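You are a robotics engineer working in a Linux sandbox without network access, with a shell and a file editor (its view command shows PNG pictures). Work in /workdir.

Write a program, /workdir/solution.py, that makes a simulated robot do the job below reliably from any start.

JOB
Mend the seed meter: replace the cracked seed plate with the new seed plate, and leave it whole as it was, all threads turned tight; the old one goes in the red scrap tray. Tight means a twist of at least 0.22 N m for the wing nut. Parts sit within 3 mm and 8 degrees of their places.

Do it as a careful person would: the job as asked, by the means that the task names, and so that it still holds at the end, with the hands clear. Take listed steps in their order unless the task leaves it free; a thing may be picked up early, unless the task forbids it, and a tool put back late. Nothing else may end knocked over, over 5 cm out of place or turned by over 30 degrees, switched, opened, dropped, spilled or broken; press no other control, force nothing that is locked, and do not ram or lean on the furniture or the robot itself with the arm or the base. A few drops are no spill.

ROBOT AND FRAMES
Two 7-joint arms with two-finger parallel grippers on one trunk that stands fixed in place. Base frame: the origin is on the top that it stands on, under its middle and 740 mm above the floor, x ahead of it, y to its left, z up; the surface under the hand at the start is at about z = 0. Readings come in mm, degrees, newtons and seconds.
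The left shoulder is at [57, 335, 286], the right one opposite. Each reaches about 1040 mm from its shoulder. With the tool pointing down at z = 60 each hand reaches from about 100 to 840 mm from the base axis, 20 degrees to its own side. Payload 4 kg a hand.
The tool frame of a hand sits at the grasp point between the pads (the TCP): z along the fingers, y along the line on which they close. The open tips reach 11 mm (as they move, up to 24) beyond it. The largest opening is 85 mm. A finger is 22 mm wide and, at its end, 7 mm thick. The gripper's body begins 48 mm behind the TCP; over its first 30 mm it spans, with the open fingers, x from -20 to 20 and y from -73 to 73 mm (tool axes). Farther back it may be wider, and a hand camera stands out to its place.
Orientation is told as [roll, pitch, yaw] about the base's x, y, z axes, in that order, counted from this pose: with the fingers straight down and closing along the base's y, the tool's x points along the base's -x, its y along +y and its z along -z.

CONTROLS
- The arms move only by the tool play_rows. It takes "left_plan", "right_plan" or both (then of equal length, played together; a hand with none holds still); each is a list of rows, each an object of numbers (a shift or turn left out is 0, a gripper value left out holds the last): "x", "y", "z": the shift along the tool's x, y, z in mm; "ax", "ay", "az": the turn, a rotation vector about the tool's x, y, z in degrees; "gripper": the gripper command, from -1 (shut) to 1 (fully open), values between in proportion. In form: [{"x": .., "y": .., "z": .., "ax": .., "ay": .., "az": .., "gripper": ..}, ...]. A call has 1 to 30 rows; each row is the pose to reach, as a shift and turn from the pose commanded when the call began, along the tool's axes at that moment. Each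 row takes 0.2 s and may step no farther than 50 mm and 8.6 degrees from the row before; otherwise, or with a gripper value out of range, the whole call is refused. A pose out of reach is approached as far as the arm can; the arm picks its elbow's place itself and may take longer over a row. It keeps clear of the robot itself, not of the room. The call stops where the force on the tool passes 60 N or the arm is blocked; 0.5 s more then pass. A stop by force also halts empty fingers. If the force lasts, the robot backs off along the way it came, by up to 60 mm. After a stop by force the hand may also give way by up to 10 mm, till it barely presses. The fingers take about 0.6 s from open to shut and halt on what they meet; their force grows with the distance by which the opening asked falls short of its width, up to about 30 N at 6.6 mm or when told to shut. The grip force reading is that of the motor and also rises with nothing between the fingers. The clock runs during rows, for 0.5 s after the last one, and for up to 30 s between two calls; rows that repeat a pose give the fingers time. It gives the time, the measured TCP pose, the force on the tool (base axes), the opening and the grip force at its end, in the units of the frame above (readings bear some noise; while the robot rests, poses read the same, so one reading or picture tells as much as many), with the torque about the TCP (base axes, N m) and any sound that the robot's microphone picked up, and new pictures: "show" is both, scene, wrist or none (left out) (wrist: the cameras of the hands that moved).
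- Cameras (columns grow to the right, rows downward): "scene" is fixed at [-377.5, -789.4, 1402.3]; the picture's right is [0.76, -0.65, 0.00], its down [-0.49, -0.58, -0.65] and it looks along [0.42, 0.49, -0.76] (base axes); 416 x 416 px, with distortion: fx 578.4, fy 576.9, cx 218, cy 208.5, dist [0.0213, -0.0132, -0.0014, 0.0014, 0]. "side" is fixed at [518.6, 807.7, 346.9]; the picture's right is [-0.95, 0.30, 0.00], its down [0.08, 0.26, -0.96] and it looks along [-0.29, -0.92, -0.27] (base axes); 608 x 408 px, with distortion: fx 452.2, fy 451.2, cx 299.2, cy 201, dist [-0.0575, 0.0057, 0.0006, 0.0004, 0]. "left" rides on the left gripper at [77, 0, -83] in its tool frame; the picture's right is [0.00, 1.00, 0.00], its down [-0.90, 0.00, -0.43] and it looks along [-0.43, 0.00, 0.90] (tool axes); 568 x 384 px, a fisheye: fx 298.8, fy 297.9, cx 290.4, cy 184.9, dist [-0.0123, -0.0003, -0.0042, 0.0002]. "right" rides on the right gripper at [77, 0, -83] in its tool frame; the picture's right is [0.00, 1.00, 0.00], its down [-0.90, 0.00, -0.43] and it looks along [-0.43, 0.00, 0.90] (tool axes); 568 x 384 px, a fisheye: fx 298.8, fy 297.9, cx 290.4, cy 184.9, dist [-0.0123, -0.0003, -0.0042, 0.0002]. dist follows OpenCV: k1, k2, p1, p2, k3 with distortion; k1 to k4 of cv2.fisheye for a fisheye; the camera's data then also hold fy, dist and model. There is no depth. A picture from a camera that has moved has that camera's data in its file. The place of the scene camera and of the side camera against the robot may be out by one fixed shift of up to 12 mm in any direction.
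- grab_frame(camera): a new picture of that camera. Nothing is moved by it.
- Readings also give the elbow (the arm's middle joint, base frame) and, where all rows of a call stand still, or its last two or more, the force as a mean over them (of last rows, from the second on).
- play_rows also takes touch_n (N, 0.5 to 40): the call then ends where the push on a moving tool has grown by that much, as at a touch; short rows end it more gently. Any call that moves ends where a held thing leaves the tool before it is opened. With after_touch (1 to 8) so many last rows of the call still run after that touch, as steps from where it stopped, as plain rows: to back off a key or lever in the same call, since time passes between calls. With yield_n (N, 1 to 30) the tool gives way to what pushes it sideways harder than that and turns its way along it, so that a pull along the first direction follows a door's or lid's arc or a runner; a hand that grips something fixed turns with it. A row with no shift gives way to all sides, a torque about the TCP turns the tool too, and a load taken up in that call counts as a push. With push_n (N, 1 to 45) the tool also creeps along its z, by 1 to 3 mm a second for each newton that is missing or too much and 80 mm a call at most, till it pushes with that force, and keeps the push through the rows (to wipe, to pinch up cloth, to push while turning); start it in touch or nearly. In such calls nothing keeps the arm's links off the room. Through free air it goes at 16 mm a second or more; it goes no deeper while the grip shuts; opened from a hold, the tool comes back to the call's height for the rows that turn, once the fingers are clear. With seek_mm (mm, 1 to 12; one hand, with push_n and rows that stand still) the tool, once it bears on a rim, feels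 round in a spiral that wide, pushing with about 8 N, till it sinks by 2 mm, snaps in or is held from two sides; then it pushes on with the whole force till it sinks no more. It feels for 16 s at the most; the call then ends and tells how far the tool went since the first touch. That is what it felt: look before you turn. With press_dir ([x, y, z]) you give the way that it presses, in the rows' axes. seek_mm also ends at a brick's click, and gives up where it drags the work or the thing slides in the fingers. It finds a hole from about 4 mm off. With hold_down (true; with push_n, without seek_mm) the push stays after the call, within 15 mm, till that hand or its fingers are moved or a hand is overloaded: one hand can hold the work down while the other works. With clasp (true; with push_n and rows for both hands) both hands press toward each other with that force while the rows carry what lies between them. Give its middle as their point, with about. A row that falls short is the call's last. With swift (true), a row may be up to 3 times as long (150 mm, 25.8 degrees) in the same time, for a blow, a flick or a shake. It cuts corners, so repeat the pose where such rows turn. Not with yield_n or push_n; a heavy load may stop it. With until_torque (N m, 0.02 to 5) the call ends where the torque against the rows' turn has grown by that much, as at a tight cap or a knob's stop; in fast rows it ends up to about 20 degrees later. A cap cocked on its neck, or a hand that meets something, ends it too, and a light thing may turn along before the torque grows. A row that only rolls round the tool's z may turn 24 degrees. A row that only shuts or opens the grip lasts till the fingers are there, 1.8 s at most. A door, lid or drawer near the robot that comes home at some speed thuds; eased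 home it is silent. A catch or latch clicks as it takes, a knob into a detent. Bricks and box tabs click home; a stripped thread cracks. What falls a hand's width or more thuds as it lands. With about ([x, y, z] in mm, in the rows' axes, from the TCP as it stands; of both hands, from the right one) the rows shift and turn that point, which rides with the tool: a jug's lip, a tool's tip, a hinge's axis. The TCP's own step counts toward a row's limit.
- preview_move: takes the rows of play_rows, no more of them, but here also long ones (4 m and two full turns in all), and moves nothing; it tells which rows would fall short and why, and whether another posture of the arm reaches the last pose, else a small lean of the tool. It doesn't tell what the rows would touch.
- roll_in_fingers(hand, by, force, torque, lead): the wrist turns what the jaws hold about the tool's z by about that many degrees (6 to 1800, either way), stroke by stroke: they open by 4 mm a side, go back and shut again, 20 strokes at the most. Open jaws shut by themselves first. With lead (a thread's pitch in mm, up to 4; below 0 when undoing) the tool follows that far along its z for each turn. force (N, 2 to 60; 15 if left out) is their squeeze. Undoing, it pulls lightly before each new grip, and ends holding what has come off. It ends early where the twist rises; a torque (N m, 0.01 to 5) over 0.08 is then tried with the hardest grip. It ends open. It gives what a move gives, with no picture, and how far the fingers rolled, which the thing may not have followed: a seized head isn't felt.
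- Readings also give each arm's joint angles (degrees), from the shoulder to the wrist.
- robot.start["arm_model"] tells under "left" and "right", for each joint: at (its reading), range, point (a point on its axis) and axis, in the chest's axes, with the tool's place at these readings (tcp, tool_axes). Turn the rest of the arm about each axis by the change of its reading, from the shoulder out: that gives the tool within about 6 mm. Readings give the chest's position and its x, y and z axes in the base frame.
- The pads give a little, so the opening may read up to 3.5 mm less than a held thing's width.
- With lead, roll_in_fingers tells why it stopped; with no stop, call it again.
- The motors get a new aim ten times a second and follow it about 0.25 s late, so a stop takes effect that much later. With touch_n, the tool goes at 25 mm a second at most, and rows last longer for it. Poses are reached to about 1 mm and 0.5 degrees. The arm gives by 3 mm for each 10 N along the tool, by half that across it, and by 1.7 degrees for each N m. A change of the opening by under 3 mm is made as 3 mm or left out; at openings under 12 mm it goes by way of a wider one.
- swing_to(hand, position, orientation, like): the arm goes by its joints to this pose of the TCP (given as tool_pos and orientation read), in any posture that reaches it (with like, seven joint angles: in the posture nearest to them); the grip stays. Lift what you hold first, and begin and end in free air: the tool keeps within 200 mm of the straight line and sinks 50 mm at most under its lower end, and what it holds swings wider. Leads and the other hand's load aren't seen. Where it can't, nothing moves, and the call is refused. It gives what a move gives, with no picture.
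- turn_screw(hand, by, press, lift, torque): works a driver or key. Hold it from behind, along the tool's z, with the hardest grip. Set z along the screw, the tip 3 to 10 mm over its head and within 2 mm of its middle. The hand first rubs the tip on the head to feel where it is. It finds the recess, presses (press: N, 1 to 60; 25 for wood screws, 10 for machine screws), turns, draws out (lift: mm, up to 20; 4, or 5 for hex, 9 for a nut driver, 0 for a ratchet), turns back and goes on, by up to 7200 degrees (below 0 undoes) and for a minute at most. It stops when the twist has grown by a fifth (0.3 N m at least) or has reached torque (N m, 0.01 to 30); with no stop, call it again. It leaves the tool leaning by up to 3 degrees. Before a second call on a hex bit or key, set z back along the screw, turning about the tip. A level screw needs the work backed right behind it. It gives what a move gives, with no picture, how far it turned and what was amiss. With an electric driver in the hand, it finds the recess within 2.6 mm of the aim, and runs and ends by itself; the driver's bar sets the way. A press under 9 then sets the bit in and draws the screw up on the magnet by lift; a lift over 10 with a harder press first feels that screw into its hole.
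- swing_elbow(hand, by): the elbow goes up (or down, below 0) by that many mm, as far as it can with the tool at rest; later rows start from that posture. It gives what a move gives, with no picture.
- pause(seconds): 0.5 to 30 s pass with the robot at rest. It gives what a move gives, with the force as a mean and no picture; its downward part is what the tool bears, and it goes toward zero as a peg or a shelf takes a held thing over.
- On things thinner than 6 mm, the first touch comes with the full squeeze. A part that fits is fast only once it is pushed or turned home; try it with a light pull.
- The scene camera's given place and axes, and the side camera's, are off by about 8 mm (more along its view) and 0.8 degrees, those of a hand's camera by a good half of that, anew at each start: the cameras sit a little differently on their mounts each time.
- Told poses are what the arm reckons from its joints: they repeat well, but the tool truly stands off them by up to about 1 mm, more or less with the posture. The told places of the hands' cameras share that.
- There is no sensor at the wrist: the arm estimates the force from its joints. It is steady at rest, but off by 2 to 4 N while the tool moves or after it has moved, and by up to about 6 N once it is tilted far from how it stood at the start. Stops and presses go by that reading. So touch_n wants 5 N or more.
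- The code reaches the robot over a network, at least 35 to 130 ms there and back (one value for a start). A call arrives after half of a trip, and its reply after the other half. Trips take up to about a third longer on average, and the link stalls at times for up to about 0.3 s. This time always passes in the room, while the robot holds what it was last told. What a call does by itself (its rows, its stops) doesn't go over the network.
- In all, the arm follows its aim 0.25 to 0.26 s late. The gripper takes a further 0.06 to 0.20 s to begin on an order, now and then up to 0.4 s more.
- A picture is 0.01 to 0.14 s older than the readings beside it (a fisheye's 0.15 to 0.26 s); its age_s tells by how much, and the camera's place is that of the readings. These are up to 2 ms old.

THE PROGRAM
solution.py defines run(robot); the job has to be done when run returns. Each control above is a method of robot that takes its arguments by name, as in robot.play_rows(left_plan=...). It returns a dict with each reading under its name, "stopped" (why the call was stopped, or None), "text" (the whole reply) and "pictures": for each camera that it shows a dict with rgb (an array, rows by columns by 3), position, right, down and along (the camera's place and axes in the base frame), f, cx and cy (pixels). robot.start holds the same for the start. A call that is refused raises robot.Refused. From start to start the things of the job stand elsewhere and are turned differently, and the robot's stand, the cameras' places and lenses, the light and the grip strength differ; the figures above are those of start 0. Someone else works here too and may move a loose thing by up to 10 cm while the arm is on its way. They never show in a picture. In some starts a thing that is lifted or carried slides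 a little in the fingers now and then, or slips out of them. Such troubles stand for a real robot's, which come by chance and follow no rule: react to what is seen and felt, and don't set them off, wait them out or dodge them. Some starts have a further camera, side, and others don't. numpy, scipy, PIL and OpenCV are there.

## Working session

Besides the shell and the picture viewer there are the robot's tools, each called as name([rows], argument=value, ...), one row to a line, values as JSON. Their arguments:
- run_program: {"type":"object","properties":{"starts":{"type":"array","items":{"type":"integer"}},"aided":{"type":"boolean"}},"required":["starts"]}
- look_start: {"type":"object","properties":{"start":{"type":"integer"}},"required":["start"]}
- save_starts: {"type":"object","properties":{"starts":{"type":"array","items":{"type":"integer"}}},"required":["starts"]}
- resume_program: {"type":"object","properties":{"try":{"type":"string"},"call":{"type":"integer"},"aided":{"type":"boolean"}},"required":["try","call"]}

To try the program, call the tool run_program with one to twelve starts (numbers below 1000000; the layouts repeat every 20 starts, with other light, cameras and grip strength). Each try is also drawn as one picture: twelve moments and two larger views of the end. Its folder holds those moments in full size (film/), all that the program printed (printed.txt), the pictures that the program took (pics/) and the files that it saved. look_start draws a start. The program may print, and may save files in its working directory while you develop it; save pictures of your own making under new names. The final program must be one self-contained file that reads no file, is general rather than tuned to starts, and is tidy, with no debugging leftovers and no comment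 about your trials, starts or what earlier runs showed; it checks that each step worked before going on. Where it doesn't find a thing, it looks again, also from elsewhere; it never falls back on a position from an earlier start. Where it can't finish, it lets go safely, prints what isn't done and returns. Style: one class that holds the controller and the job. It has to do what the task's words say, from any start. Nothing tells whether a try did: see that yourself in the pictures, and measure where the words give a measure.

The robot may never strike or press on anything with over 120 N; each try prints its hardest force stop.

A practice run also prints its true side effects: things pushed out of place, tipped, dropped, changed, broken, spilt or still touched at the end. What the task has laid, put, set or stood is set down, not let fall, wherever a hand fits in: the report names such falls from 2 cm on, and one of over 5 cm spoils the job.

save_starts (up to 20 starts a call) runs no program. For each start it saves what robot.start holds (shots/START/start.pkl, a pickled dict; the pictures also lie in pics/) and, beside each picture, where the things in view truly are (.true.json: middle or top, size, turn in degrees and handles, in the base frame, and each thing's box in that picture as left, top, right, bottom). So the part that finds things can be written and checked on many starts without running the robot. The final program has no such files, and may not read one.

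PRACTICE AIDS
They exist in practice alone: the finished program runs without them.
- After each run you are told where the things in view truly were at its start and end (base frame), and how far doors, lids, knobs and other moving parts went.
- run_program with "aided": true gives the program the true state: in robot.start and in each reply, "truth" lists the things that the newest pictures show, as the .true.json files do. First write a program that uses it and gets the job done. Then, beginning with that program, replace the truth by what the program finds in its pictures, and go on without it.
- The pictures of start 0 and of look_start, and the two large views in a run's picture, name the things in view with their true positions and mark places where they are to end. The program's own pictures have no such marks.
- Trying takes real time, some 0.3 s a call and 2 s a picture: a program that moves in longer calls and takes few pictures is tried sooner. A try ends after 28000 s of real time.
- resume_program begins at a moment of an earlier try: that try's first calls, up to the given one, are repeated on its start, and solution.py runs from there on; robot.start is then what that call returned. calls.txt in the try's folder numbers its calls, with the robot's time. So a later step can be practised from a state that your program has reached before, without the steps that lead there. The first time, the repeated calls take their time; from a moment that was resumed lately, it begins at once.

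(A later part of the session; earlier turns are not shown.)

```bash
cd /workdir; awk '/== take off the brush/{p=1} /== put the cracked/{p=0} p' runs/023_start60/log.txt | grep -v "twist\|LOOK search" | sed 's/ F \[.*J \[[^]]*\]//' | cut -c1-170 | head -120
```

```text
== take off the brush 200.3 call 81
   plan brush left pick [369.2  50.6  68.8] -180 pitch -8 w 52 cost 14 cpu 0.5
82 202.0 approach>travel>rise>move l [121.1 -59.6 170.6] [   0.     0.2 -149.9] w 74.4  
83 203.7 carry>approach>travel>move l [139.4 -15.7 390.3] [   0.1    0.2 -150. ] w 74.4  
84 207.8 carry>approach>travel>swing l [319.3  95.7 390.5] [   0.    -0.2 -179.4] w 74.4  
85 209.6 carry>approach>travel>move l [370.3  50.1 169.3] [ -0.1  -8.  180. ] w 74.4  
86 211.0 carry>approach>travel>move l [369.5  50.6 114. ] [  0.   -7.9 180. ] w 74.4  
87 LOOK carry>approach>look>look
   note brush 0.85 [366.3  49.7  44.6] yaw 0.4 tilt 0.1 None
88 212.1 bring>carry>grasp>move l [368.6  49.1  99.3] [   0.    -7.8 -179.5] w 74.4  
89 214.1 bring>carry>grasp>move l [369.3  50.   70.1] [  -0.3   -8.2 -179.5] w 74.1  
90 216.0 bring>carry>grasp>grip l [369.3  49.9  70.2] [  -0.2   -8.2 -179.5] w 52.1  
91 LOOK carry>lift>look>look
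92 217.8 bring>carry>lift>move l [369.   50.3 128.3] [  -0.2   -8.2 -179.5] w 52.1  
93 LOOK look_at_load>look_at_load>look>look
   load brush  [0.1 0.2 0. ] [ 0.   0.  -0.1] at [365.3  50.3 102.7] yaw 1.0 tilt 0.3
   goal brush set_down [120.2  77.1  26.6] 150 pitch -8 tilt 0 cost 4
94 221.3 bring>carry>put_down>move l [120.7  78.1 128.5] [  0.2  -8.5 149.7] w 52.1  
95 LOOK look_at_load>look_at_load>look>look
   load brush  [-0.  -0.1 -0. ] [-0.   0.1  0.1] at [117.4  80.  102.9] yaw -29.8 tilt 0.2
96 223.1 carry>put_down>set_down>move l [119.9  76.9  59.4] [ -0.3  -8.1 150.3] w 52.1  
97 226.3 carry>put_down>set_down>move l [120.   77.   28.2] [  0.2  -8.3 149.7] w 52.1 stopped in row 13 (left hand): the force on the tool changed by as much as was aske
98 227.7 carry>put_down>release>grip l [120.   77.   28.2] [  0.2  -8.3 149.7] w 74.7  
99 229.4 carry>put_down>release>move l [120.7  77.1  88.4] [  0.2  -8.6 149.8] w 74.7  
100 LOOK carry>put_down>look>look
   note brush 0.97 [118.4  78.    2.6] yaw -29.8 tilt 1.6 None
   plan brush left pick [121.6  76.3  27.3] 150 pitch -10 w 52 cost 5 cpu 0.4
101 231.2 carry>approach>travel>move l [121.7  76.5  72.2] [  0.1  -9.6 150.3] w 74.7  
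102 LOOK carry>approach>look>look
   note brush 0.99 [118.3  78.2   2.4] yaw -29.8 tilt 2.0 None
103 232.3 bring>carry>grasp>move l [121.9  75.7  56.9] [  0.  -10.  150.3] w 74.7  
104 234.3 bring>carry>grasp>move l [121.1  76.1  27. ] [  0.1 -10.  149.8] w 74.7  
105 235.7 bring>carry>grasp>grip l [121.1  76.3  27. ] [  0.  -10.  149.8] w 52.1  
106 LOOK carry>lift>look>look
107 238.1 bring>carry>lift>move l [121.1  76.8 127. ] [  0.  -10.  149.8] w 52.1  
108 LOOK look_at_load>look_at_load>look>look
   load brush  [ 0.2 -0.   0.2] [ 0.  -0.2 -0. ] at [118.4  78.6 102.1] yaw -29.7 tilt 2.2
   goal brush set_down [118.7  77.6  26. ] 150 pitch -8 tilt 0 cost 0
109 239.6 bring>carry>put_down>move l [118.6  77.6 127.9] [  0.4  -8.  150.3] w 52.1  
110 LOOK look_at_load>look_at_load>look>look
   load brush  [-0.  -0.1  0. ] [ 0.  -0.2  0. ] at [116.6  79.  102.9] yaw -29.2 tilt 0.6
111 241.3 carry>put_down>set_down>move l [119.5  78.3  58.4] [ -0.2  -7.6 149.9] w 52.1  
112 244.5 carry>put_down>set_down>move l [118.6  76.8  28. ] [ -0.1  -7.7 149.8] w 52.1 stopped in row 13 (left hand): the force on the tool changed by as much as was ask
113 245.9 carry>put_down>release>grip l [118.6  76.7  28. ] [ -0.1  -7.7 149.8] w 74.7  
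114 247.7 carry>put_down>release>move l [119.2  77.5  88.1] [ -0.1  -7.6 149.9] w 74.7  
115 LOOK carry>put_down>look>look
   note brush 0.96 [117.4  78.2   2.5] yaw -29.9 tilt 1.9 None
   plan brush left pick [120.7  76.3  27.2] 150 pitch -10 w 52 cost 5 cpu 0.3
116 249.4 carry>approach>travel>move l [120.7  76.   72.7] [  0.  -10.  150.3] w 74.7  
117 LOOK carry>approach>look>look
   note brush 0.99 [117.1  78.1   2.4] yaw -29.9 tilt 2.6 None
118 250.4 bring>carry>grasp>move l [120.1  76.6  56.3] [ -0.1 -10.5 149.8] w 74.7  
119 252.4 bring>carry>grasp>move l [120.9  75.7  27.8] [  0.  -10.5 150.3] w 74.7  
120 254.4 bring>carry>grasp>grip l [121.1  75.6  28.1] [  0.4 -10.6 150.2] w 52.1  
121 LOOK carry>lift>look>look
122 256.7 bring>carry>lift>move l [120.5  75.2 127.5] [  0.4 -10.5 150.2] w 52.1  
123 LOOK look_at_load>look_at_load>look>look
   load brush  [ 0.2 -0.1  0.2] [-0.  -0.1  0.1] at [116.6  77.5 101.5] yaw -29.9 tilt 2.9
   goal brush set_down [119.6  77.1  27.3] 150 pitch -8 tilt 0 cost 1
124 258.2 bring>carry>put_down>move l [119.5  76.6 129.6] [  0.   -7.7 150. ] w 52.1  
125 LOOK look_at_load>look_at_load>look>look
   load brush  [-0.1 -0.2 -0.1] [-0.  -0.   0.1] at [116.7  78.6 103.5] yaw -30.2 tilt 0.4
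126 260.1 carry>put_down>set_down>move l [120.2  78.6  60. ] [  0.   -7.8 150. ] w 52.1  
127 263.2 carry>put_down>set_down>move l [119.4  76.5  29.4] [  0.1  -7.4 150. ] w 52.1 stopped in row 13 (left hand): the force on the tool changed by as much as was ask
128 264.6 carry>put_down>release>grip l [119.4  76.5  29.4] [  0.1  -7.4 150. ] w 74.7  
129 266.4 carry>put_down>release>move l [119.4  76.9  89.1] [  0.   -7.3 150. ] w 74.7  
130 LOOK carry>put_down>look>look
   note brush 0.94 [117.6  78.    2.7] yaw -30.1 tilt 1.1 None
   plan brush left pick [120.5  76.2  27.4] 150 pitch -9 w 52 cost 5 cpu 0.4
131 268.2 carry>approach>travel>move l [120.5  75.8  72.9] [ -0.2  -9.1 150. ] w 74.7  
132 LOOK carry>approach>look>look
   note brush 0.97 [117.2  78.    2.4] yaw -30.0 tilt 2.4 None
133 269.2 bring>carry>grasp>move l [120.8  75.5  57.2] [ -0.4 -10.5 150. ] w 74.7  
134 271.4 bring>carry>grasp>move l [120.2  76.1  26.4] [ -0.4 -10.4 150. ] w 74.7  
135 273.3 bring>carry>grasp>grip l [120.4  76.4  26.6] [  0.  -10.5 149.9] w 52.1  
136 LOOK carry>lift>look>look
137 275.7 bring>carry>lift>move l [120.5  76.2 127. ] [  0.  -10.5 149.9] w 52.1  
138 LOOK look_at_load>look_at_load>look>look
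   load brush  [ 0.2 -0.3  0.2] [-0.  -0.2  0.1] at [117.6  77.9 102.6] yaw -30.1 tilt 2.5
   goal brush set_down [118.8  77.7  25.6] 150 pitch -8 tilt 0 cost 0
139 277.2 bring>carry>put_down>move l [118.4  77.8 127.6] [  0.1  -8.  149.9] w 52.1  
140 LOOK look_at_load>look_at_load>look>look
   load brush  [-0.  -0.   0.1] [ 0.  -0.1 -0.1] at [116.4  79.  103. ] yaw -30.0 tilt 0.1
141 279.0 carry>put_down>set_down>move l [119.   78.1  57.6] [  0.   -8.1 149.9] w 52.1  
142 282.2 carry>put_down>set_down>move l [119.4  77.3  27.7] [ -0.1  -7.8 150.3] w 52.1 stopped in row 13 (left hand): the force on the tool changed by as much as was ask
143 283.6 carry>put_down>release>grip l [119.4  77.3  27.7] [ -0.1  -7.8 150.3] w 74.7  
144 285.1 carry>put_down>release>move l [118.9  77.7  88.2] [ -0.1  -7.8 150.3] w 74.7  
145 LOOK carry>put_down>look>look
   note brush 0.96 [118.   78.6   2.8] yaw -29.6 tilt 1.8 None
   plan brush left pick [121.2  76.7  27.6] 150 pitch -10 w 52 cost 5 cpu 0.5
146 287.1 carry>approach>travel>move l [121.5  76.7  72.4] [ -0.4  -9.3 150.3] w 74.7  
147 LOOK carry>approach>look>look
   note brush 0.99 [117.9  78.6   2.4] yaw -29.4 tilt 2.1 None
148 288.1 bring>carry>grasp>move l [121.4  76.9  56.3] [  0.3 -10.3 150.7] w 74.7  
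149 290.1 bring>carry>grasp>move l [120.9  76.8  27.3] [ -0.2 -10.2 150.8] w 74.7  
150 292.1 bring>carry>grasp>grip l [121.1  76.7  27.6] [ -0.2 -10.2 150.8] w 52.1  
151 LOOK carry>lift>look>look
152 294.4 bring>carry>lift>move l [120.9  76.4 127. ] [ -0.2 -10.1 150.8] w 52.1  
153 LOOK look_at_load>look_at_load>look>look
   load brush  [-0.3  0.1 -0.2] [ 0.  -0.  -0.1] at [117.3  78.6 101.9] yaw -28.6 tilt 2.5
   goal brush set_down [119.6  77.4  26.3] 150 pitch -8 tilt 0 cost 0
154 296.2 bring>carry>put_down>move l [119.1  77.6 128.9] [  0.2  -7.9 149.9] w 52.1  
155 LOOK look_at_load>look_at_load>look>look
   load brush  [ 0.  -0.1  0.1] [-0.  -0.1  0. ] at [116.4  79.3 103.6] yaw -29.5 tilt 0.5
156 298.2 carry>put_down>set_down>move l [120.6  76.9  58.8] [ -0.2  -7.5 149.9] w 52.1  
157 301.4 carry>put_down>set_down>move l [119.   77.7  28.5] [  0.   -7.7 149.9] w 52.1 stopped in row 13 (left hand): the force on the tool changed by as much as was ask
158 302.6 carry>put_down>release>grip l [119.   77.7  28.4] [  0.   -7.7 149.9] w 74.7  
159 304.4 carry>put_down>release>move l [119.5  77.8  88.6] [  0.   -7.7 149.9] w 74.7  
160 LOOK carry>put_down>look>look
   note brush 0.94 [116.9  79.4   2.6] yaw -29.7 tilt 1.6 None
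   plan brush left pick [120.1  77.7  27.3] 150 pitch -10 w 52 cost 5 cpu 0.4
161 306.2 carry>approach>travel>move l [119.7  77.6  72.2] [  0.3  -9.3 150.5] w 74.7  
162 LOOK carry>approach>look>look
   note brush 0.99 [116.9  79.5   2.7] yaw -29.7 tilt 2.0 None
163 307.3 bring>carry>grasp>move l [120.3  78.1  58. ] [  0.2 -10.1 149.9] w 74.7  
164 309.5 bring>carry>grasp>move l [120.1  77.1  27.3] [ -0.4 -10.1 150.5] w 74.7  
165 310.9 bring>carry>grasp>grip l [120.2  77.   27.5] [ -0.3 -10.1 150.5] w 52.1  
166 LOOK carry>lift>look>look
167 313.3 bring>carry>lift>move l [120.8  77.2 126.5] [ -0.4 -10.1 150.5] w 52.1  
168 LOOK look_at_load>look_at_load>look>look
```

```bash
cd /workdir; for s in 61 43; do awk '/== take off the brush/{p=1} /== put the cracked/{p=0} p' runs/023_start$s/log.txt | grep -v "twist\|LOOK search" | sed 's/ F \[.*J \[[^]]*\]//' | cut -c1-170 | tail -n +8 | head -48; echo; done
```

```text
107 LOOK carry>approach>look>look
   note brush 0.76 [367.5   0.1  43.8] yaw -0.2 tilt 0.1 None
108 265.8 bring>carry>grasp>move l [367.5   0.2  97. ] [  0.    0.3 179.4] w 74.5  
109 267.8 bring>carry>grasp>move l [366.9   0.4  66.7] [  0.1  -0.3 179.9] w 74.5  
110 269.2 bring>carry>grasp>grip l [367.4  -0.1  67.9] [  0.1  -0.3 179.9] w 52.1  
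111 LOOK carry>lift>look>look
112 271.0 bring>carry>lift>move l [367.1   0.3 126.5] [  0.1  -0.3 179.9] w 52.1  
113 LOOK look_at_load>look_at_load>look>look
   load brush  [0.  0.1 0.1] [ 0. -0. -0.] at [366.9   0.5 102.5] yaw -0.2 tilt 0.3
   goal brush set_down [130.4  -0.2  25. ] 180 pitch 0 tilt 0 cost 2
114 274.4 bring>carry>put_down>move l [130.1  -0.  126.7] [  0.1  -0.3 179.9] w 52.1  
115 LOOK look_at_load>look_at_load>look>look
   load brush  [0.7 0.  0.3] [-0.   2.3  0. ] at [130.6   0.1 102.4] yaw -0.2 tilt 2.1
116 277.0 carry>put_down>set_down>move l [131.   -0.3  57.6] [  0.    0.3 180. ] w 52.1  
117 280.3 carry>put_down>set_down>move l [129.8   0.   27.7] [  0.   -0.4 179.9] w 52.1 stopped in row 13 (left hand): the force on the tool changed by as much as was ask
118 281.5 carry>put_down>release>grip l [129.8   0.   27.7] [  0.   -0.4 179.9] w 74.9  
119 283.1 carry>put_down>release>move l [130.4  -0.4  87.7] [ -0.1   0.1 180. ] w 74.9  
120 LOOK carry>put_down>look>look
   note brush 0.81 [131.9   0.    2.9] yaw -0.8 tilt 0.2 None
   plan brush left pick [131.9   0.1  26.4] 179 pitch 0 w 52 cost 0 cpu 0.4
121 285.0 carry>approach>travel>move l [131.4  -0.1  71.2] [  0.2  -0.3 179.5] w 74.9  
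122 LOOK carry>approach>look>look
   note brush 0.90 [131.7   0.2   2.1] yaw -0.5 tilt 2.0 None
123 286.1 bring>carry>grasp>move l [132.3   0.1  56. ] [  0.1  -1.8 179.5] w 74.9  
124 288.3 bring>carry>grasp>move l [132.5   1.3  24.9] [  0.3  -2.2 179.5] w 74.9  
125 290.3 bring>carry>grasp>grip l [132.7   0.9  25.4] [  0.3  -2.2 179.5] w 52.1  
126 LOOK carry>lift>look>look
127 292.7 bring>carry>lift>move l [132.6   0.3 125.5] [  0.3  -2.2 179.5] w 52.1  
128 LOOK look_at_load>look_at_load>look>look
   load brush  [-0.1 -0.   0. ] [-0.  -0.1  0. ] at [131.3   0.5 102.1] yaw -0.5 tilt 2.6
   goal brush set_down [130.5 -48.3  24.5] 180 pitch 0 tilt 0 cost 2
129 294.5 bring>carry>put_down>move l [130.2 -48.  126.5] [  0.1   0.5 179.5] w 52.1  
130 LOOK look_at_load>look_at_load>look>look
   load brush  [-0.  -0.1  0.1] [-0.  -0.   0.1] at [130.  -47.6 103. ] yaw -0.6 tilt 0.1
131 296.4 carry>put_down>set_down>move l [130.7 -48.3  57.2] [  -0.2    0.4 -180. ] w 52.1  
132 299.5 carry>put_down>set_down>move l [130.6 -47.9  26.6] [  -0.1    0.4 -179.9] w 52.1 stopped in row 13 (left hand): the force on the tool changed by as much as was 
133 300.7 carry>put_down>release>grip l [130.6 -48.   26.5] [  -0.1    0.4 -179.9] w 74.9  
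134 302.3 carry>put_down>release>move l [130.1 -47.8  86.6] [  -0.1    0.4 -179.9] w 74.9  
135 LOOK carry>put_down>look>look
   note brush 0.91 [129.9 -47.5   2.8] yaw -0.2 tilt 1.7 None
   plan brush left pick [130.6 -47.7  26.3] 180 pitch -2 w 52 cost 1 cpu 0.4
136 304.2 carry>approach>travel>move l [130.4 -48.   70.7] [  -0.2   -1.7 -179.9] w 74.9  
137 LOOK carry>approach>look>look
   note brush 0.92 [130.  -47.8   2. ] yaw -0.2 tilt 2.4 None
138 305.4 bring>carry>grasp>move l [131.6 -48.   56.3] [ -0.3  -2.3 179.7] w 74.9  
139 307.7 bring>carry>grasp>move l [130.7 -48.1  25.1] [ -0.3  -2.3 179.7] w 74.9  
140 309.1 bring>carry>grasp>grip l [130.6 -48.   25.1] [ -0.3  -2.3 179.7] w 52.1  
141 LOOK carry>lift>look>look

86 207.8 bring>carry>grasp>move l [363.9 -51.2  98.3] [ -0.4   8.2 179.6] w 74.1  
87 209.8 bring>carry>grasp>move l [364.3 -51.2  68.5] [  0.3   8.2 179.7] w 74.1  
88 211.2 bring>carry>grasp>grip l [364.  -51.   68.5] [  0.3   8.2 179.8] w 52.1  
89 LOOK carry>lift>look>look
90 213.0 bring>carry>lift>move l [364.  -51.9 127.8] [  0.3   8.2 179.8] w 52.1  
91 LOOK look_at_load>look_at_load>look>look
   load brush  [-0.1 -0.3 -0. ] [-0.   0.   0.1] at [366.7 -52.8 103.2] yaw -0.4 tilt 0.2
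   goal brush set_down [115.6 -95.2  25.8] 180 pitch 8 tilt 0 cost 1
92 216.5 bring>carry>put_down>move l [115.2 -94.5 127.4] [  0.    8.  179.8] w 52.1  
93 LOOK look_at_load>look_at_load>look>look
   load brush  [ 0.9 -0.1  0. ] [-0.1  1.8  0.1] at [118.7 -95.2 102.9] yaw -0.5 tilt 1.7
94 219.4 carry>put_down>set_down>move l [115.8 -95.   58.7] [  -0.1    8.  -179.8] w 52.1  
95 222.7 carry>put_down>set_down>move l [115.9 -96.3  27.5] [  0.2   7.9 179.9] w 52.1 stopped in row 13 (left hand): the force on the tool changed by as much as was aske
96 223.9 carry>put_down>release>grip l [116.6 -95.7  27.3] [ -0.2   8.3 179.9] w 74.1  
97 225.5 carry>put_down>release>move l [115.7 -95.2  87.6] [ -0.2   8.3 179.9] w 74.1  
98 LOOK carry>put_down>look>look
   note brush 0.66 [121.1 -96.1   2.8] yaw 0.0 tilt 0.2 None
   plan brush left pick [121.  -96.2  26.3] -180 pitch 0 w 52 cost 0 cpu 0.3
99 227.8 carry>approach>travel>move l [121.6 -96.4  72. ] [ -0.1   0.2 179.8] w 74.1  
100 LOOK carry>approach>look>look
   note brush 0.94 [120.5 -96.5   2.2] yaw 0.0 tilt 1.6 None
101 228.8 bring>carry>grasp>move l [120.4 -96.9  54.3] [  -0.2   -1.5 -179.7] w 74.1  
102 230.8 bring>carry>grasp>move l [121.3 -96.2  26. ] [  0.1  -1.9 179.8] w 74.1  
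103 232.7 bring>carry>grasp>grip l [121.4 -96.4  26.2] [  0.1  -1.9 179.8] w 52.1  
104 LOOK carry>lift>look>look
105 235.1 bring>carry>lift>move l [121.4 -96.3 126.4] [  0.1  -1.9 179.8] w 52.1  
106 LOOK look_at_load>look_at_load>look>look
   load brush  [0.1 0.1 0.2] [ 0.   0.  -0.1] at [120.2 -97.  102.1] yaw -1.2 tilt 2.2
   goal brush set_down [118.5 -95.5  25.4] 180 pitch 0 tilt 0 cost 0
107 236.7 bring>carry>put_down>move l [118.7 -96.4 127.8] [   0.2    0.6 -179.7] w 52.1  
108 LOOK look_at_load>look_at_load>look>look
   load brush SLID [-1.3  0.2  1.5] [-0.1 -0.9  0. ] at [117.3 -97.3 102. ] yaw -0.7 tilt 0.6
109 239.2 carry>put_down>set_down>move l [118.1 -94.9  58. ] [ -0.1   0.3 179.9] w 52.1  
110 242.4 carry>put_down>set_down>move l [118.5 -94.7  27.1] [ -0.1   0.2 179.8] w 52.1 stopped in row 13 (left hand): the force on the tool changed by as much as was ask
111 243.7 carry>put_down>release>grip l [118.5 -94.7  27. ] [ -0.1   0.2 179.8] w 74.1  
112 245.2 carry>put_down>release>move l [117.9 -94.5  87.1] [ -0.1   0.3 179.8] w 74.1  
113 LOOK carry>put_down>look>look
   note brush 0.87 [118.2 -95.5   1.7] yaw -1.0 tilt 1.9 None
```

```bash
cd /workdir; ls; wc -l src/*.py; cat dev/build.sh; sed -n 1,450p src/d_job.py
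```

```text
__pycache__
dev
old
pics
runs
shots
solution.py
src
src_bak_0630
src_bak_0845
start0
v
  180 src/a_geometry.py
  197 src/b_things.py
  334 src/c_vision.py
  907 src/d_job.py
 1618 total
#!/bin/bash
# build.sh [real_limit] [extra file]  -> solution.py with the harness;  build.sh final -> plain
cd /workdir; cat src/a_geometry.py src/b_things.py src/c_vision.py src/d_job.py > solution.py
if [ "$1" != final ]; then cat dev/harness.py >> solution.py; echo "REAL_LIMIT = ${1:-1500}" >> solution.py; [ -n "$2" ] && cat $2 >> solution.py; fi
python3 -m py_compile solution.py && wc -l solution.py
# ---------------------------------------------------------------- the controller and the job

CRUISE = 170.0          # TCP height at which an empty hand passes over the meter
HIGH = 390.0            # TCP height above everything on the bench
CARRY = 102.0           # height of a carried part's underside
LOOK = 45.0             # how far above a grip the hand takes its last look
STEEP = 45.0            # a lean of the tool that is only taken up and given up from the straight pose
NUT_ROOM = 54.0         # the opening at which the fingers turn freely round the wing nut
STOP_TORQUE = 0.35      # ends a tightening stroke, N m
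PROOF_TORQUE = 0.42     # the nut has to bear this, N m
WRIST_GIVE = 1.7        # degrees per N m
PULL = 2.0              # how far the hand is sent beyond the nut to pull on it lightly
GOOD_MATCH = 0.58
FAIR_MATCH = 0.4        # is enough for a part that is seen in its seat
ROUGH_MATCH = 0.3       # is enough for the first sight of the meter, before the camera is gauged
TIME_LIMIT = 3000.0


class SeedMeterJob:
    """A step that goes wrong raises RuntimeError; it is then begun again from a new look."""

    def __init__(self, robot):
        self.robot = robot
        self.state = dict(robot.start)
        self.deadline = self.state['time_s'] + TIME_LIMIT
        self.arms = {hand: self.arm_sizes(hand) for hand in ('left', 'right')}
        self.fixtures = [(TRUNK, shift()), *[(ARM_COLUMN, shift(*arm.shoulder[:2])) for arm in self.arms.values()]]
        self.hand = 'left'
        self.mounts = {}        # each hand camera's true seat, once measured
        self.view = None
        self.places = {}        # where the things were last seen
        self.lost = set()       # parts that may no longer be there
        self.fallen = set()     # parts that slipped and have not been set down since
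        self.held = None
        self.hold = None        # the held part's pose in the tool frame
        self.hold_is_known = False
        self.width = None       # the opening that the held part should keep
        self.failed_poses = []
        self.setbacks = []      # the hand at work in each failed attempt at the present step
        self.bare = np.zeros(BENCH_GRID.shape[:2], bool)
        self.clutter = room_map(self.bare)      # distance from what is not part of the job
        self.relief = None
        self.spots = []

    # ------------------------------------------------------------ the job

    def run(self):
        steps = [
            ('survey the bench', self.survey),
            ('take off the wing nut', lambda: self.take_off('nut')),
            ('take off the cone', lambda: self.take_off('cone')),
            ('take off the brush', lambda: self.take_off('brush')),
            ('put the cracked plate in the scrap tray', self.scrap_old_plate),
            ('fit the new plate', lambda: self.fit('new plate')),
            ('fit the brush', lambda: self.fit('brush')),
            ('fit the cone', lambda: self.fit('cone')),
            ('put on and tighten the wing nut', self.tighten_nut),
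            ('check the work', self.inspect),
        ]
        for number, (title, step) in enumerate(steps):
            if not self.persist(title, step):
                print('Not done:', ', '.join(title for title, _ in steps[number:]))
                break
        else:
            print('The seed meter is mended.')
        self.deadline = self.state['time_s'] + 120
        self.persist('withdraw the hand', self.withdraw)

    def persist(self, title, step, attempts=12):
        self.setbacks = []
        while len(self.setbacks) < attempts:
            try:
                if self.setbacks:
                    self.free_hand()
                step()
                return True
            except RuntimeError as trouble:
                print(f'{title}: {trouble}')
                self.setbacks.append(self.hand)
            except TimeoutError as trouble:
                print(f'{title}: {trouble}')
                break
        return False

    def survey(self):
        """Clears the view, finds the meter, the tray and the new plate, and charts the bench."""
        self.places, self.mounts = {}, {}
        for self.hand in ('right', 'left'):
            self.move(at_height(self.tool(), max(HIGH, self.tool()[2, 3])) @ shift(x=20), opening=85)
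            if self.hand == 'right':
                self.swing(self.parked())
        overview = self.discover('meter')
        views = self.gauge_camera()
        for name in ('old plate', 'brush', 'cone', 'nut'):
            self.places[name] = self.seat(name)
        if not self.track(views, 'nut'):
            raise RuntimeError('the wing nut is not seen on the meter')
        views.insert(0, mounted(overview, self.mounts[self.hand]))
        for name in ('tray', 'new plate'):
            views.append(self.discover(name, views[:1]))
        self.chart(views)

    def take_off(self, name):
        self.bring(name, None, self.is_aside)

    def scrap_old_plate(self):
        if not self.track([self.view], 'tray'):
            self.discover('tray')
        self.bring('old plate', self.tray_goals, self.is_in_tray)

    def fit(self, name):
        """Puts the part in its seat, after any that belong under it and have had to be moved."""
        for part in STACK[:STACK.index(name) + 1]:
            self.bring(part, self.seat_goals, self.is_seated)

    def inspect(self):
        """Looks the meter and the tray over, and puts right what is loose."""
        views = self.look_round(self.places['meter'])
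        for name in PARTS:
            if not self.track(views, name):
                self.lost.add(name)
        self.bring('brush', self.seat_goals, self.is_seated)
        if 'old plate' in self.lost or not self.is_in_tray('old plate'):
            self.scrap_old_plate()
        for name in ('new plate', 'cone', 'nut'):
            if name in self.lost:
                self.find(name)
            if not self.is_seated(name):
                raise RuntimeError(f'the {name} is not in its place')

    def withdraw(self):
        if self.held:
            self.move(shift(z=-min(self.load_points()[:, 2]) - 2) @ self.tool(), pace=4, touch_n=6)
            self.release()
        self.free_hand()
        self.move(self.aloft(self.tool()))

    # ------------------------------------------------------------ where things belong

    def seat(self, name):
        return self.places['meter'] @ THINGS[name].seat

    def is_seated(self, name, pose=None):
        """Whether the part is in its place; the nut may still be anywhere on its thread."""
        offset = inverse(self.seat(name)) @ (self.places[name] if pose is None else pose)
        highest = THREAD_LENGTH + 3 if name == 'nut' else 2.5
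        turned = yaw_of(offset) if name == 'brush' else 0
        return (np.hypot(*offset[:2, 3]) < 2.5 and -3 < offset[2, 3] < highest
                and tilt_of(offset) < 6 and abs(turned) < 8)

    def is_aside(self, name):
        return self.places[name][2, 3] < 2.5 and tilt_of(self.places[name]) < 8

    def is_in_tray(self, name):
        offset = inverse(self.places['tray']) @ self.places[name]
        return (name not in self.fallen and abs(offset[:2, 3]).max() < 25
                and offset[2, 3] < TRAY_FLOOR + 4 and tilt_of(offset) < 6)

    def seat_goals(self, name, hold):
        """Goals for a part that is held like this are (tool pose, cost, how to put it there)."""
        step = 30 if name in ('nut', 'cone') else THINGS[name].symmetry
        return [(self.seat(name) @ turn(z=yaw) @ inverse(hold), lean_of(hold), self.insert)
                for yaw in range(0, 360, step) if is_squarely_held(THINGS[name], hold)]

    def tray_goals(self, name, hold):
        return [(self.places['tray'] @ shift(x, y, TRAY_FLOOR) @ turn(z=yaw) @ inverse(hold),
                 lean_of(hold) + math.hypot(x, y), self.lay_in_tray)
                for x, y, yaw in itertools.product((-10, 0, 10), (-10, 0, 10), range(0, 360, 30))
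                if is_squarely_held(THINGS[name], hold)]

    def parking_goals(self, name, hold, width):
        """Free spots of the bench, with the tool leaning so that the part comes as near upright as it can."""
        item, steepest, goals = THINGS[name], righting_pitch(hold), []
        for pitch in steepest - np.sign(steepest) * np.arange(0, 32 if abs(steepest) > 30 else 1, 6):
            tool = tool_pose((0, 0, 0), 0, pitch)
            part = carried(tool @ hold, item.shape.points)
            height = max(-part[:, 2].min(), 1 - carried(tool, hand_points(width))[:, 2].min())
            tool = shift(*-part[:, :2].mean(axis=0), height) @ tool
            cost = tilt_cost(item, tilt_of(tool @ hold)) + 8 * (height + part[:, 2].min()) + pitch ** 2 / 200
            goals += [(spot @ turn(z=yaw) @ tool, cost + extra, self.set_down)
                      for spot, extra in self.spots for yaw in range(0, 360, 30)]
        return goals

    def free_spots(self, name):
        """Bare spots near the meter and ahead of the robot, with room round the part, as (pose, cost)."""
        bare, in_sight = bench_map(self.view, self.view.masks['bench'])
        newly_covered = in_sight & (bare < 0.5) & ~hidden_cells(self.view, self.others(None), 10)
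        room = room_map(~self.bare | newly_covered | (self.relief[::2, ::2, 0] > 0))[::3, ::3].ravel()
        cells = BENCH_GRID[::3, ::3].reshape(-1, 3)
        needed = np.linalg.norm(THINGS[name].shape.points - THINGS[name].middle, axis=1).max() + 8
        costs = (np.linalg.norm(cells - self.places['meter'][:3, 3], axis=1) / 10 + np.maximum(0, 100 - cells[:, 0]) / 3
                 + np.maximum(0, needed + 40 - room) / 2 + np.where(room < needed, np.inf, 0))
        spots = []
        while len(spots) < 12 and np.isfinite(costs.min()):
            best = cells[costs.argmin()]
            spots.append((shift(*best), costs.min()))
            costs[np.linalg.norm(cells - best, axis=1) < 50] = np.inf
        return [(spot, cost - spots[0][1]) for spot, cost in spots]

    # ------------------------------------------------------------ moving a part

    def bring(self, name, goals, arrived):
        """Takes the part to one of its goals (None: any spot on the bench) until it is seen to have arrived."""
        for _ in range(6):
            if name in self.lost:
                self.find(name)
            if arrived(name):
                return
            if not self.carry(name, goals):
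                self.dig_out(name)
        raise RuntimeError(f'the {name} does not get to its place')

    def carry(self, name, goals):
        """Moves the part to a goal, or to the bench if it has to be righted first. False if it cannot be gripped."""
        if name == 'nut' and self.is_seated(name):
            self.unscrew_nut()
        else:
            plan = self.approach(name, goals)
            if plan is None:
                return False
            self.grasp(name, plan.pick, plan.width)
            self.lift(name)
        self.put_down(goals)
        return True

    def dig_out(self, name):
        """Parks the loose parts that leave the fingers no room at this one, and then the part itself."""
        points, known = carried(self.places[name], THINGS[name].shape.points), self.known(name)
        fast = ('cone', 'nut') if self.is_seated('nut') else ()
        gaps = {other: gap_to(THINGS[other].shape, known[other], points) for other in known
                if other in PARTS and other not in fast and not ('plate' in other and self.is_seated(other))}
        for other in sorted(gaps, key=gaps.get):
            if gaps[other] < 45 and self.carry(other, None) and self.carry(name, None):
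                raise RuntimeError(f'the {other} was moved to get at the {name}')
        self.lost.add(name)
        raise RuntimeError(f'no way is seen to take the {name}')

    def approach(self, name, goals):
        """Hovers over the part until a new look finds it where the plan, if there is one, expects it."""
        for _ in range(5):
            before, plan = self.places[name], self.plan(name, goals)
            if plan is None:
                return None
            self.use(plan.hand)
            self.travel(shift(z=LOOK) @ plan.pick, plan.width + plan.room)
            if not (self.track([self.look()], name) or self.is_seated(name)):
                self.find(name)
            elif is_near(before, self.places[name], 8, 10):
                if plan.width == THINGS[name].width and tilt_of(before) < 5:
                    plan.pick = self.places[name] @ inverse(before) @ plan.pick
                else:
                    middles = [carried(pose, THINGS[name].middle) for pose in (before, self.places[name])]
                    plan.pick = shift(*(middles[1] - middles[0])[:2]) @ plan.pick
                return plan
        raise RuntimeError(f'the {name} does not stay where it is seen')

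    def grasp(self, name, pick, width):
        self.lost.add(name)
        self.move(shift(z=LOOK - 15) @ pick)
        self.move(pick, pace=5, settle=1, touch_n=8)
        if math.dist(self.tool()[:3, 3], pick[:3, 3]) > 2.5:
            self.failed_poses.append(pick)
            raise RuntimeError(f'the fingers met something on the way to the {name}')
        self.grip(0)
        self.width = self.opening()
        if not -5 < self.width - width < 6:
            self.failed_poses.append(pick)
            raise RuntimeError(f'the fingers missed the {name}')

    def lift(self, name):
        """Measures how the part sits in the fingers, and raises it."""
        view = self.look()
        merit, pose = fine_pose([view], THINGS[name], self.places[name], (2, 2, 0.5, 1, 1, 5), self.others(name))
        self.held, self.hold = name, inverse(view.tool) @ (pose if merit > GOOD_MATCH else self.places[name])
        self.move(self.raised(self.tool()), pace=15, settle=1)

    def raised(self, tool):
        """The tool pose, lifted as far as needed for its load to pass over the meter."""
        lowest = carried(tool @ self.hold, THINGS[self.held].shape.points)[:, 2].min()
        return shift(z=max(0, CARRY - lowest)) @ tool

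    def put_down(self, goals):
        """Carries the held part to the best of its goals, leaves it there and looks at it."""
        name = self.held
        self.look_at_load()
        for _ in range(4):
            hold, goal = self.hold, self.reachable_goal(goals if self.hold_is_known else None)
            for pose in (self.tool(), goal.tool):
                if lean_of(pose) > STEEP:
                    self.move(self.raised(straightened(pose)), pace=25)
            self.move(self.raised(goal.tool), pace=25, settle=2)
            self.look_at_load()
            if is_near(hold, self.hold, 3, 6) and (self.hold_is_known or goal.put == self.set_down):
                break
        goal.put(goal.tool)
        self.release()
        self.fallen.discard(name)
        if tilt_of(self.places[name]) < 30:
            self.track([self.look()], name)

    def set_down(self, tool):
        """Lowers the part until it touches. An early touch will do if its hold is in doubt."""
        self.move(shift(z=33) @ tool, pace=15)
        self.move(shift(z=-5 if tilt_of(tool @ self.hold) < 10 else -0.5) @ tool, pace=3, touch_n=6)
        if self.tool()[2, 3] > tool[2, 3] + (8 if self.hold_is_known and not self.setbacks else 28):
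            self.failed_poses.append(tool)
            raise RuntimeError(f'the {self.held} met something on the way down')

    def lay_in_tray(self, tool):
        before = self.places['tray']
        if not (self.track([self.view], 'tray') or self.locate([self.view], 'tray')):
            raise RuntimeError('the tray is not where it was')
        tool = shift(*(self.places['tray'] - before)[:2, 3]) @ tool
        self.move(at_height(tool, self.tool()[2, 3]), pace=25)
        self.set_down(tool)

    def insert(self, tool):
        """Lowers the held part on to its stud, shaft or pins."""
        on_meter = inverse(self.places['meter']) @ tool @ self.hold
        home = self.seat(self.held)[2, 3] + (THREAD_LENGTH if self.held == 'nut' else 0)
        entries = THINGS[self.held].entries
        for attempt in range(4):
            for entry in entries:
                self.line_up(on_meter, entry + 4)
            self.move(shift(z=home - 2 - self.load()[2, 3]) @ self.tool(), pace=4, touch_n=7)
            if attempt > 0 and self.load()[2, 3] > home + 2.5:
                down = self.tool()[:3, :3].T @ [0, 0, -1]
                self.play([np.zeros(6)] * 2, push_n=9, seek_mm=3, press_dir=down.round(4).tolist())
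            if self.load()[2, 3] < home + 2.5:
                return
            entries = entries[-1:]
            self.move(shift(z=max(0, entries[0] + 5 - self.load()[2, 3])) @ self.tool(), pace=10, settle=2)
        raise RuntimeError(f'the {self.held} does not go home')

    def line_up(self, on_meter, height):
        """Brings the held part over its seat, judging part and meter in the same picture."""
        self.move(shift(z=height - self.load()[2, 3]) @ self.tool(), pace=4, settle=2, touch_n=8)
        for _ in range(4):
            self.look_at_load()
            if not self.hold_is_known:
                raise RuntimeError(f'the {self.held} has turned in the fingers')
            self.track_meter(self.view)
            goal = at_height(self.places['meter'] @ on_meter, height)
            if self.held in ('nut', 'cone'):
                goal = goal @ turn(z=yaw_of(inverse(goal) @ self.load()))
            error = between(goal, self.load())
            if np.hypot(*error[:2]) < 0.4 and np.linalg.norm(error[3:]) < 1:
                return
            self.move(goal @ inverse(self.hold), pace=5, settle=2)

    def release(self):
        self.places[self.held] = self.load()
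        self.held = None
        self.grip(self.width + FINGER_ROOM)
        self.move(shift(z=LOOK + 15) @ self.tool(), pace=20, settle=2)

    def free_hand(self):
        """After a trouble: parks what the hand still holds, and lifts the hand clear."""
        if self.held:
            self.move(self.raised(self.tool()), pace=15, settle=2)
            self.put_down(None)
        elif self.tool()[2, 3] < CRUISE - 5 and self.reading('finger_force') > 2:
            self.grip(self.opening() + 14)
        self.rise()

    # ------------------------------------------------------------ the wing nut

    def reach_for_nut(self, way):
        """Puts the fingers round the nut on the stud, to turn it clockwise (way 1) or back (way -1)."""
        seat = self.seat('nut')
        self.use(min(self.arms, key=lambda hand: self.hand_cost(hand) / 5 + self.strain(
            hand, tool_pose(seat[:3, 3] + [0, 0, 60], self.free_yaw(hand, seat)))))
        self.travel(self.lookout(seat, CRUISE), NUT_ROOM)
        self.track_meter(self.look())
        if not self.track([self.view], 'nut'):
            self.find('nut')
        if not self.is_seated('nut'):
            raise RuntimeError('the wing nut is not on the stud')
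        nut, item = self.places['nut'], THINGS['nut']
        position = np.r_[self.places['meter'][:2, 3], nut[2, 3] + item.floor + tip_length(item.width)]
        middle = self.free_yaw(self.hand, nut)
        middle += wrapped(yaw_of(nut) - 22.5 * way + 90 - middle, 180)
        self.travel(at_height(tool_pose(position, middle), CRUISE), NUT_ROOM, upright_elbow=True)
        self.twist(-90 * way)
        pick = tool_pose(position, middle + 90 * way)
        self.move(shift(z=LOOK - 15) @ pick, settle=1)
        self.grasp('nut', pick, item.width)

    def turn_nut(self, angle, rise, **options):
        """One stroke with the fingers shut. Tells whether it was stopped."""
        stopped = self.twist(angle, rise, opening=0, **options)
        if not -3 < self.opening() - THINGS['nut'].width < 5:
            raise RuntimeError('the fingers lost the wing nut')
        self.places['nut'] = self.tool() @ inverse(upright_grip(THINGS['nut'], math.copysign(22.5, -angle), 0))
        return stopped

    def unscrew_nut(self):
        """Turns the nut back by half turns, under a light pull, until it comes away."""
        self.reach_for_nut(-1)
        depth = self.seat('nut')[2, 3] + THREAD_LENGTH - self.places['nut'][2, 3]
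        if depth < 1.5 and self.pull_nut_off(self.tool()[2, 3]):
            return
        for _ in range(24):
            height, slack = self.tool()[2, 3] + THREAD_PITCH / 2, PULL
            self.turn_nut(-180, THREAD_PITCH / 2, pull=PULL)
            depth -= THREAD_PITCH / 2
            if depth < 0.3 or self.tool()[2, 3] > height + 0.65 * PULL:
                if self.pull_nut_off(height):
                    return
                self.grip(NUT_ROOM)
                slack = self.tool()[2, 3] - height
            self.twist(180, -slack, opening=NUT_ROOM)
        raise RuntimeError('the wing nut does not come off')

    def pull_nut_off(self, height):
        """Lifts the nut away if it follows a light pull; else the hand goes back to this height."""
        start = self.tool()
        self.move(shift(z=10) @ start, pace=2, touch_n=8)
        if self.tool()[2, 3] - start[2, 3] < 4.5:
            self.move(at_height(self.tool(), height), settle=1)
            return False
        self.places['nut'] = self.tool() @ inverse(start) @ self.places['nut']
        self.lift('nut')
        return True

    def tighten_nut(self):
        """Puts the nut on and turns it by half turns until it bears the proof torque."""
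        self.fit('nut')
        self.reach_for_nut(1)
        depth = max(0.0, self.places['nut'][2, 3] - self.seat('nut')[2, 3]) + 0.5
        for _ in range(20):
            sink = min(depth, THREAD_PITCH / 2)
            depth -= sink
            start, turned = heading_of(self.tool()), 0.0
            for _ in range(8):
                stopped = self.turn_nut(180 - turned, -sink, until_torque=STOP_TORQUE)
                if stopped and self.proof_torque() > PROOF_TORQUE:
                    self.check_nut_is_down(depth)
                    return
                turned, sink = (start - heading_of(self.tool()) + 60) % 360 - 60, 0.0
                if turned > 165:
                    break
            self.twist(-turned if stopped else -180, opening=NUT_ROOM)
        raise RuntimeError('the wing nut does not get tight')

    def proof_torque(self):
        """Turns on a little, and gives the twist that the nut bears, as read and as the wrist springs back."""
        self.play([[0, 0, 0, 0, 0, angle] for angle in (4, 8, 12, 12, 12)])
        torque, heading = self.reading('wrist_torque')[2], heading_of(self.tool())
        self.grip(NUT_ROOM)
```

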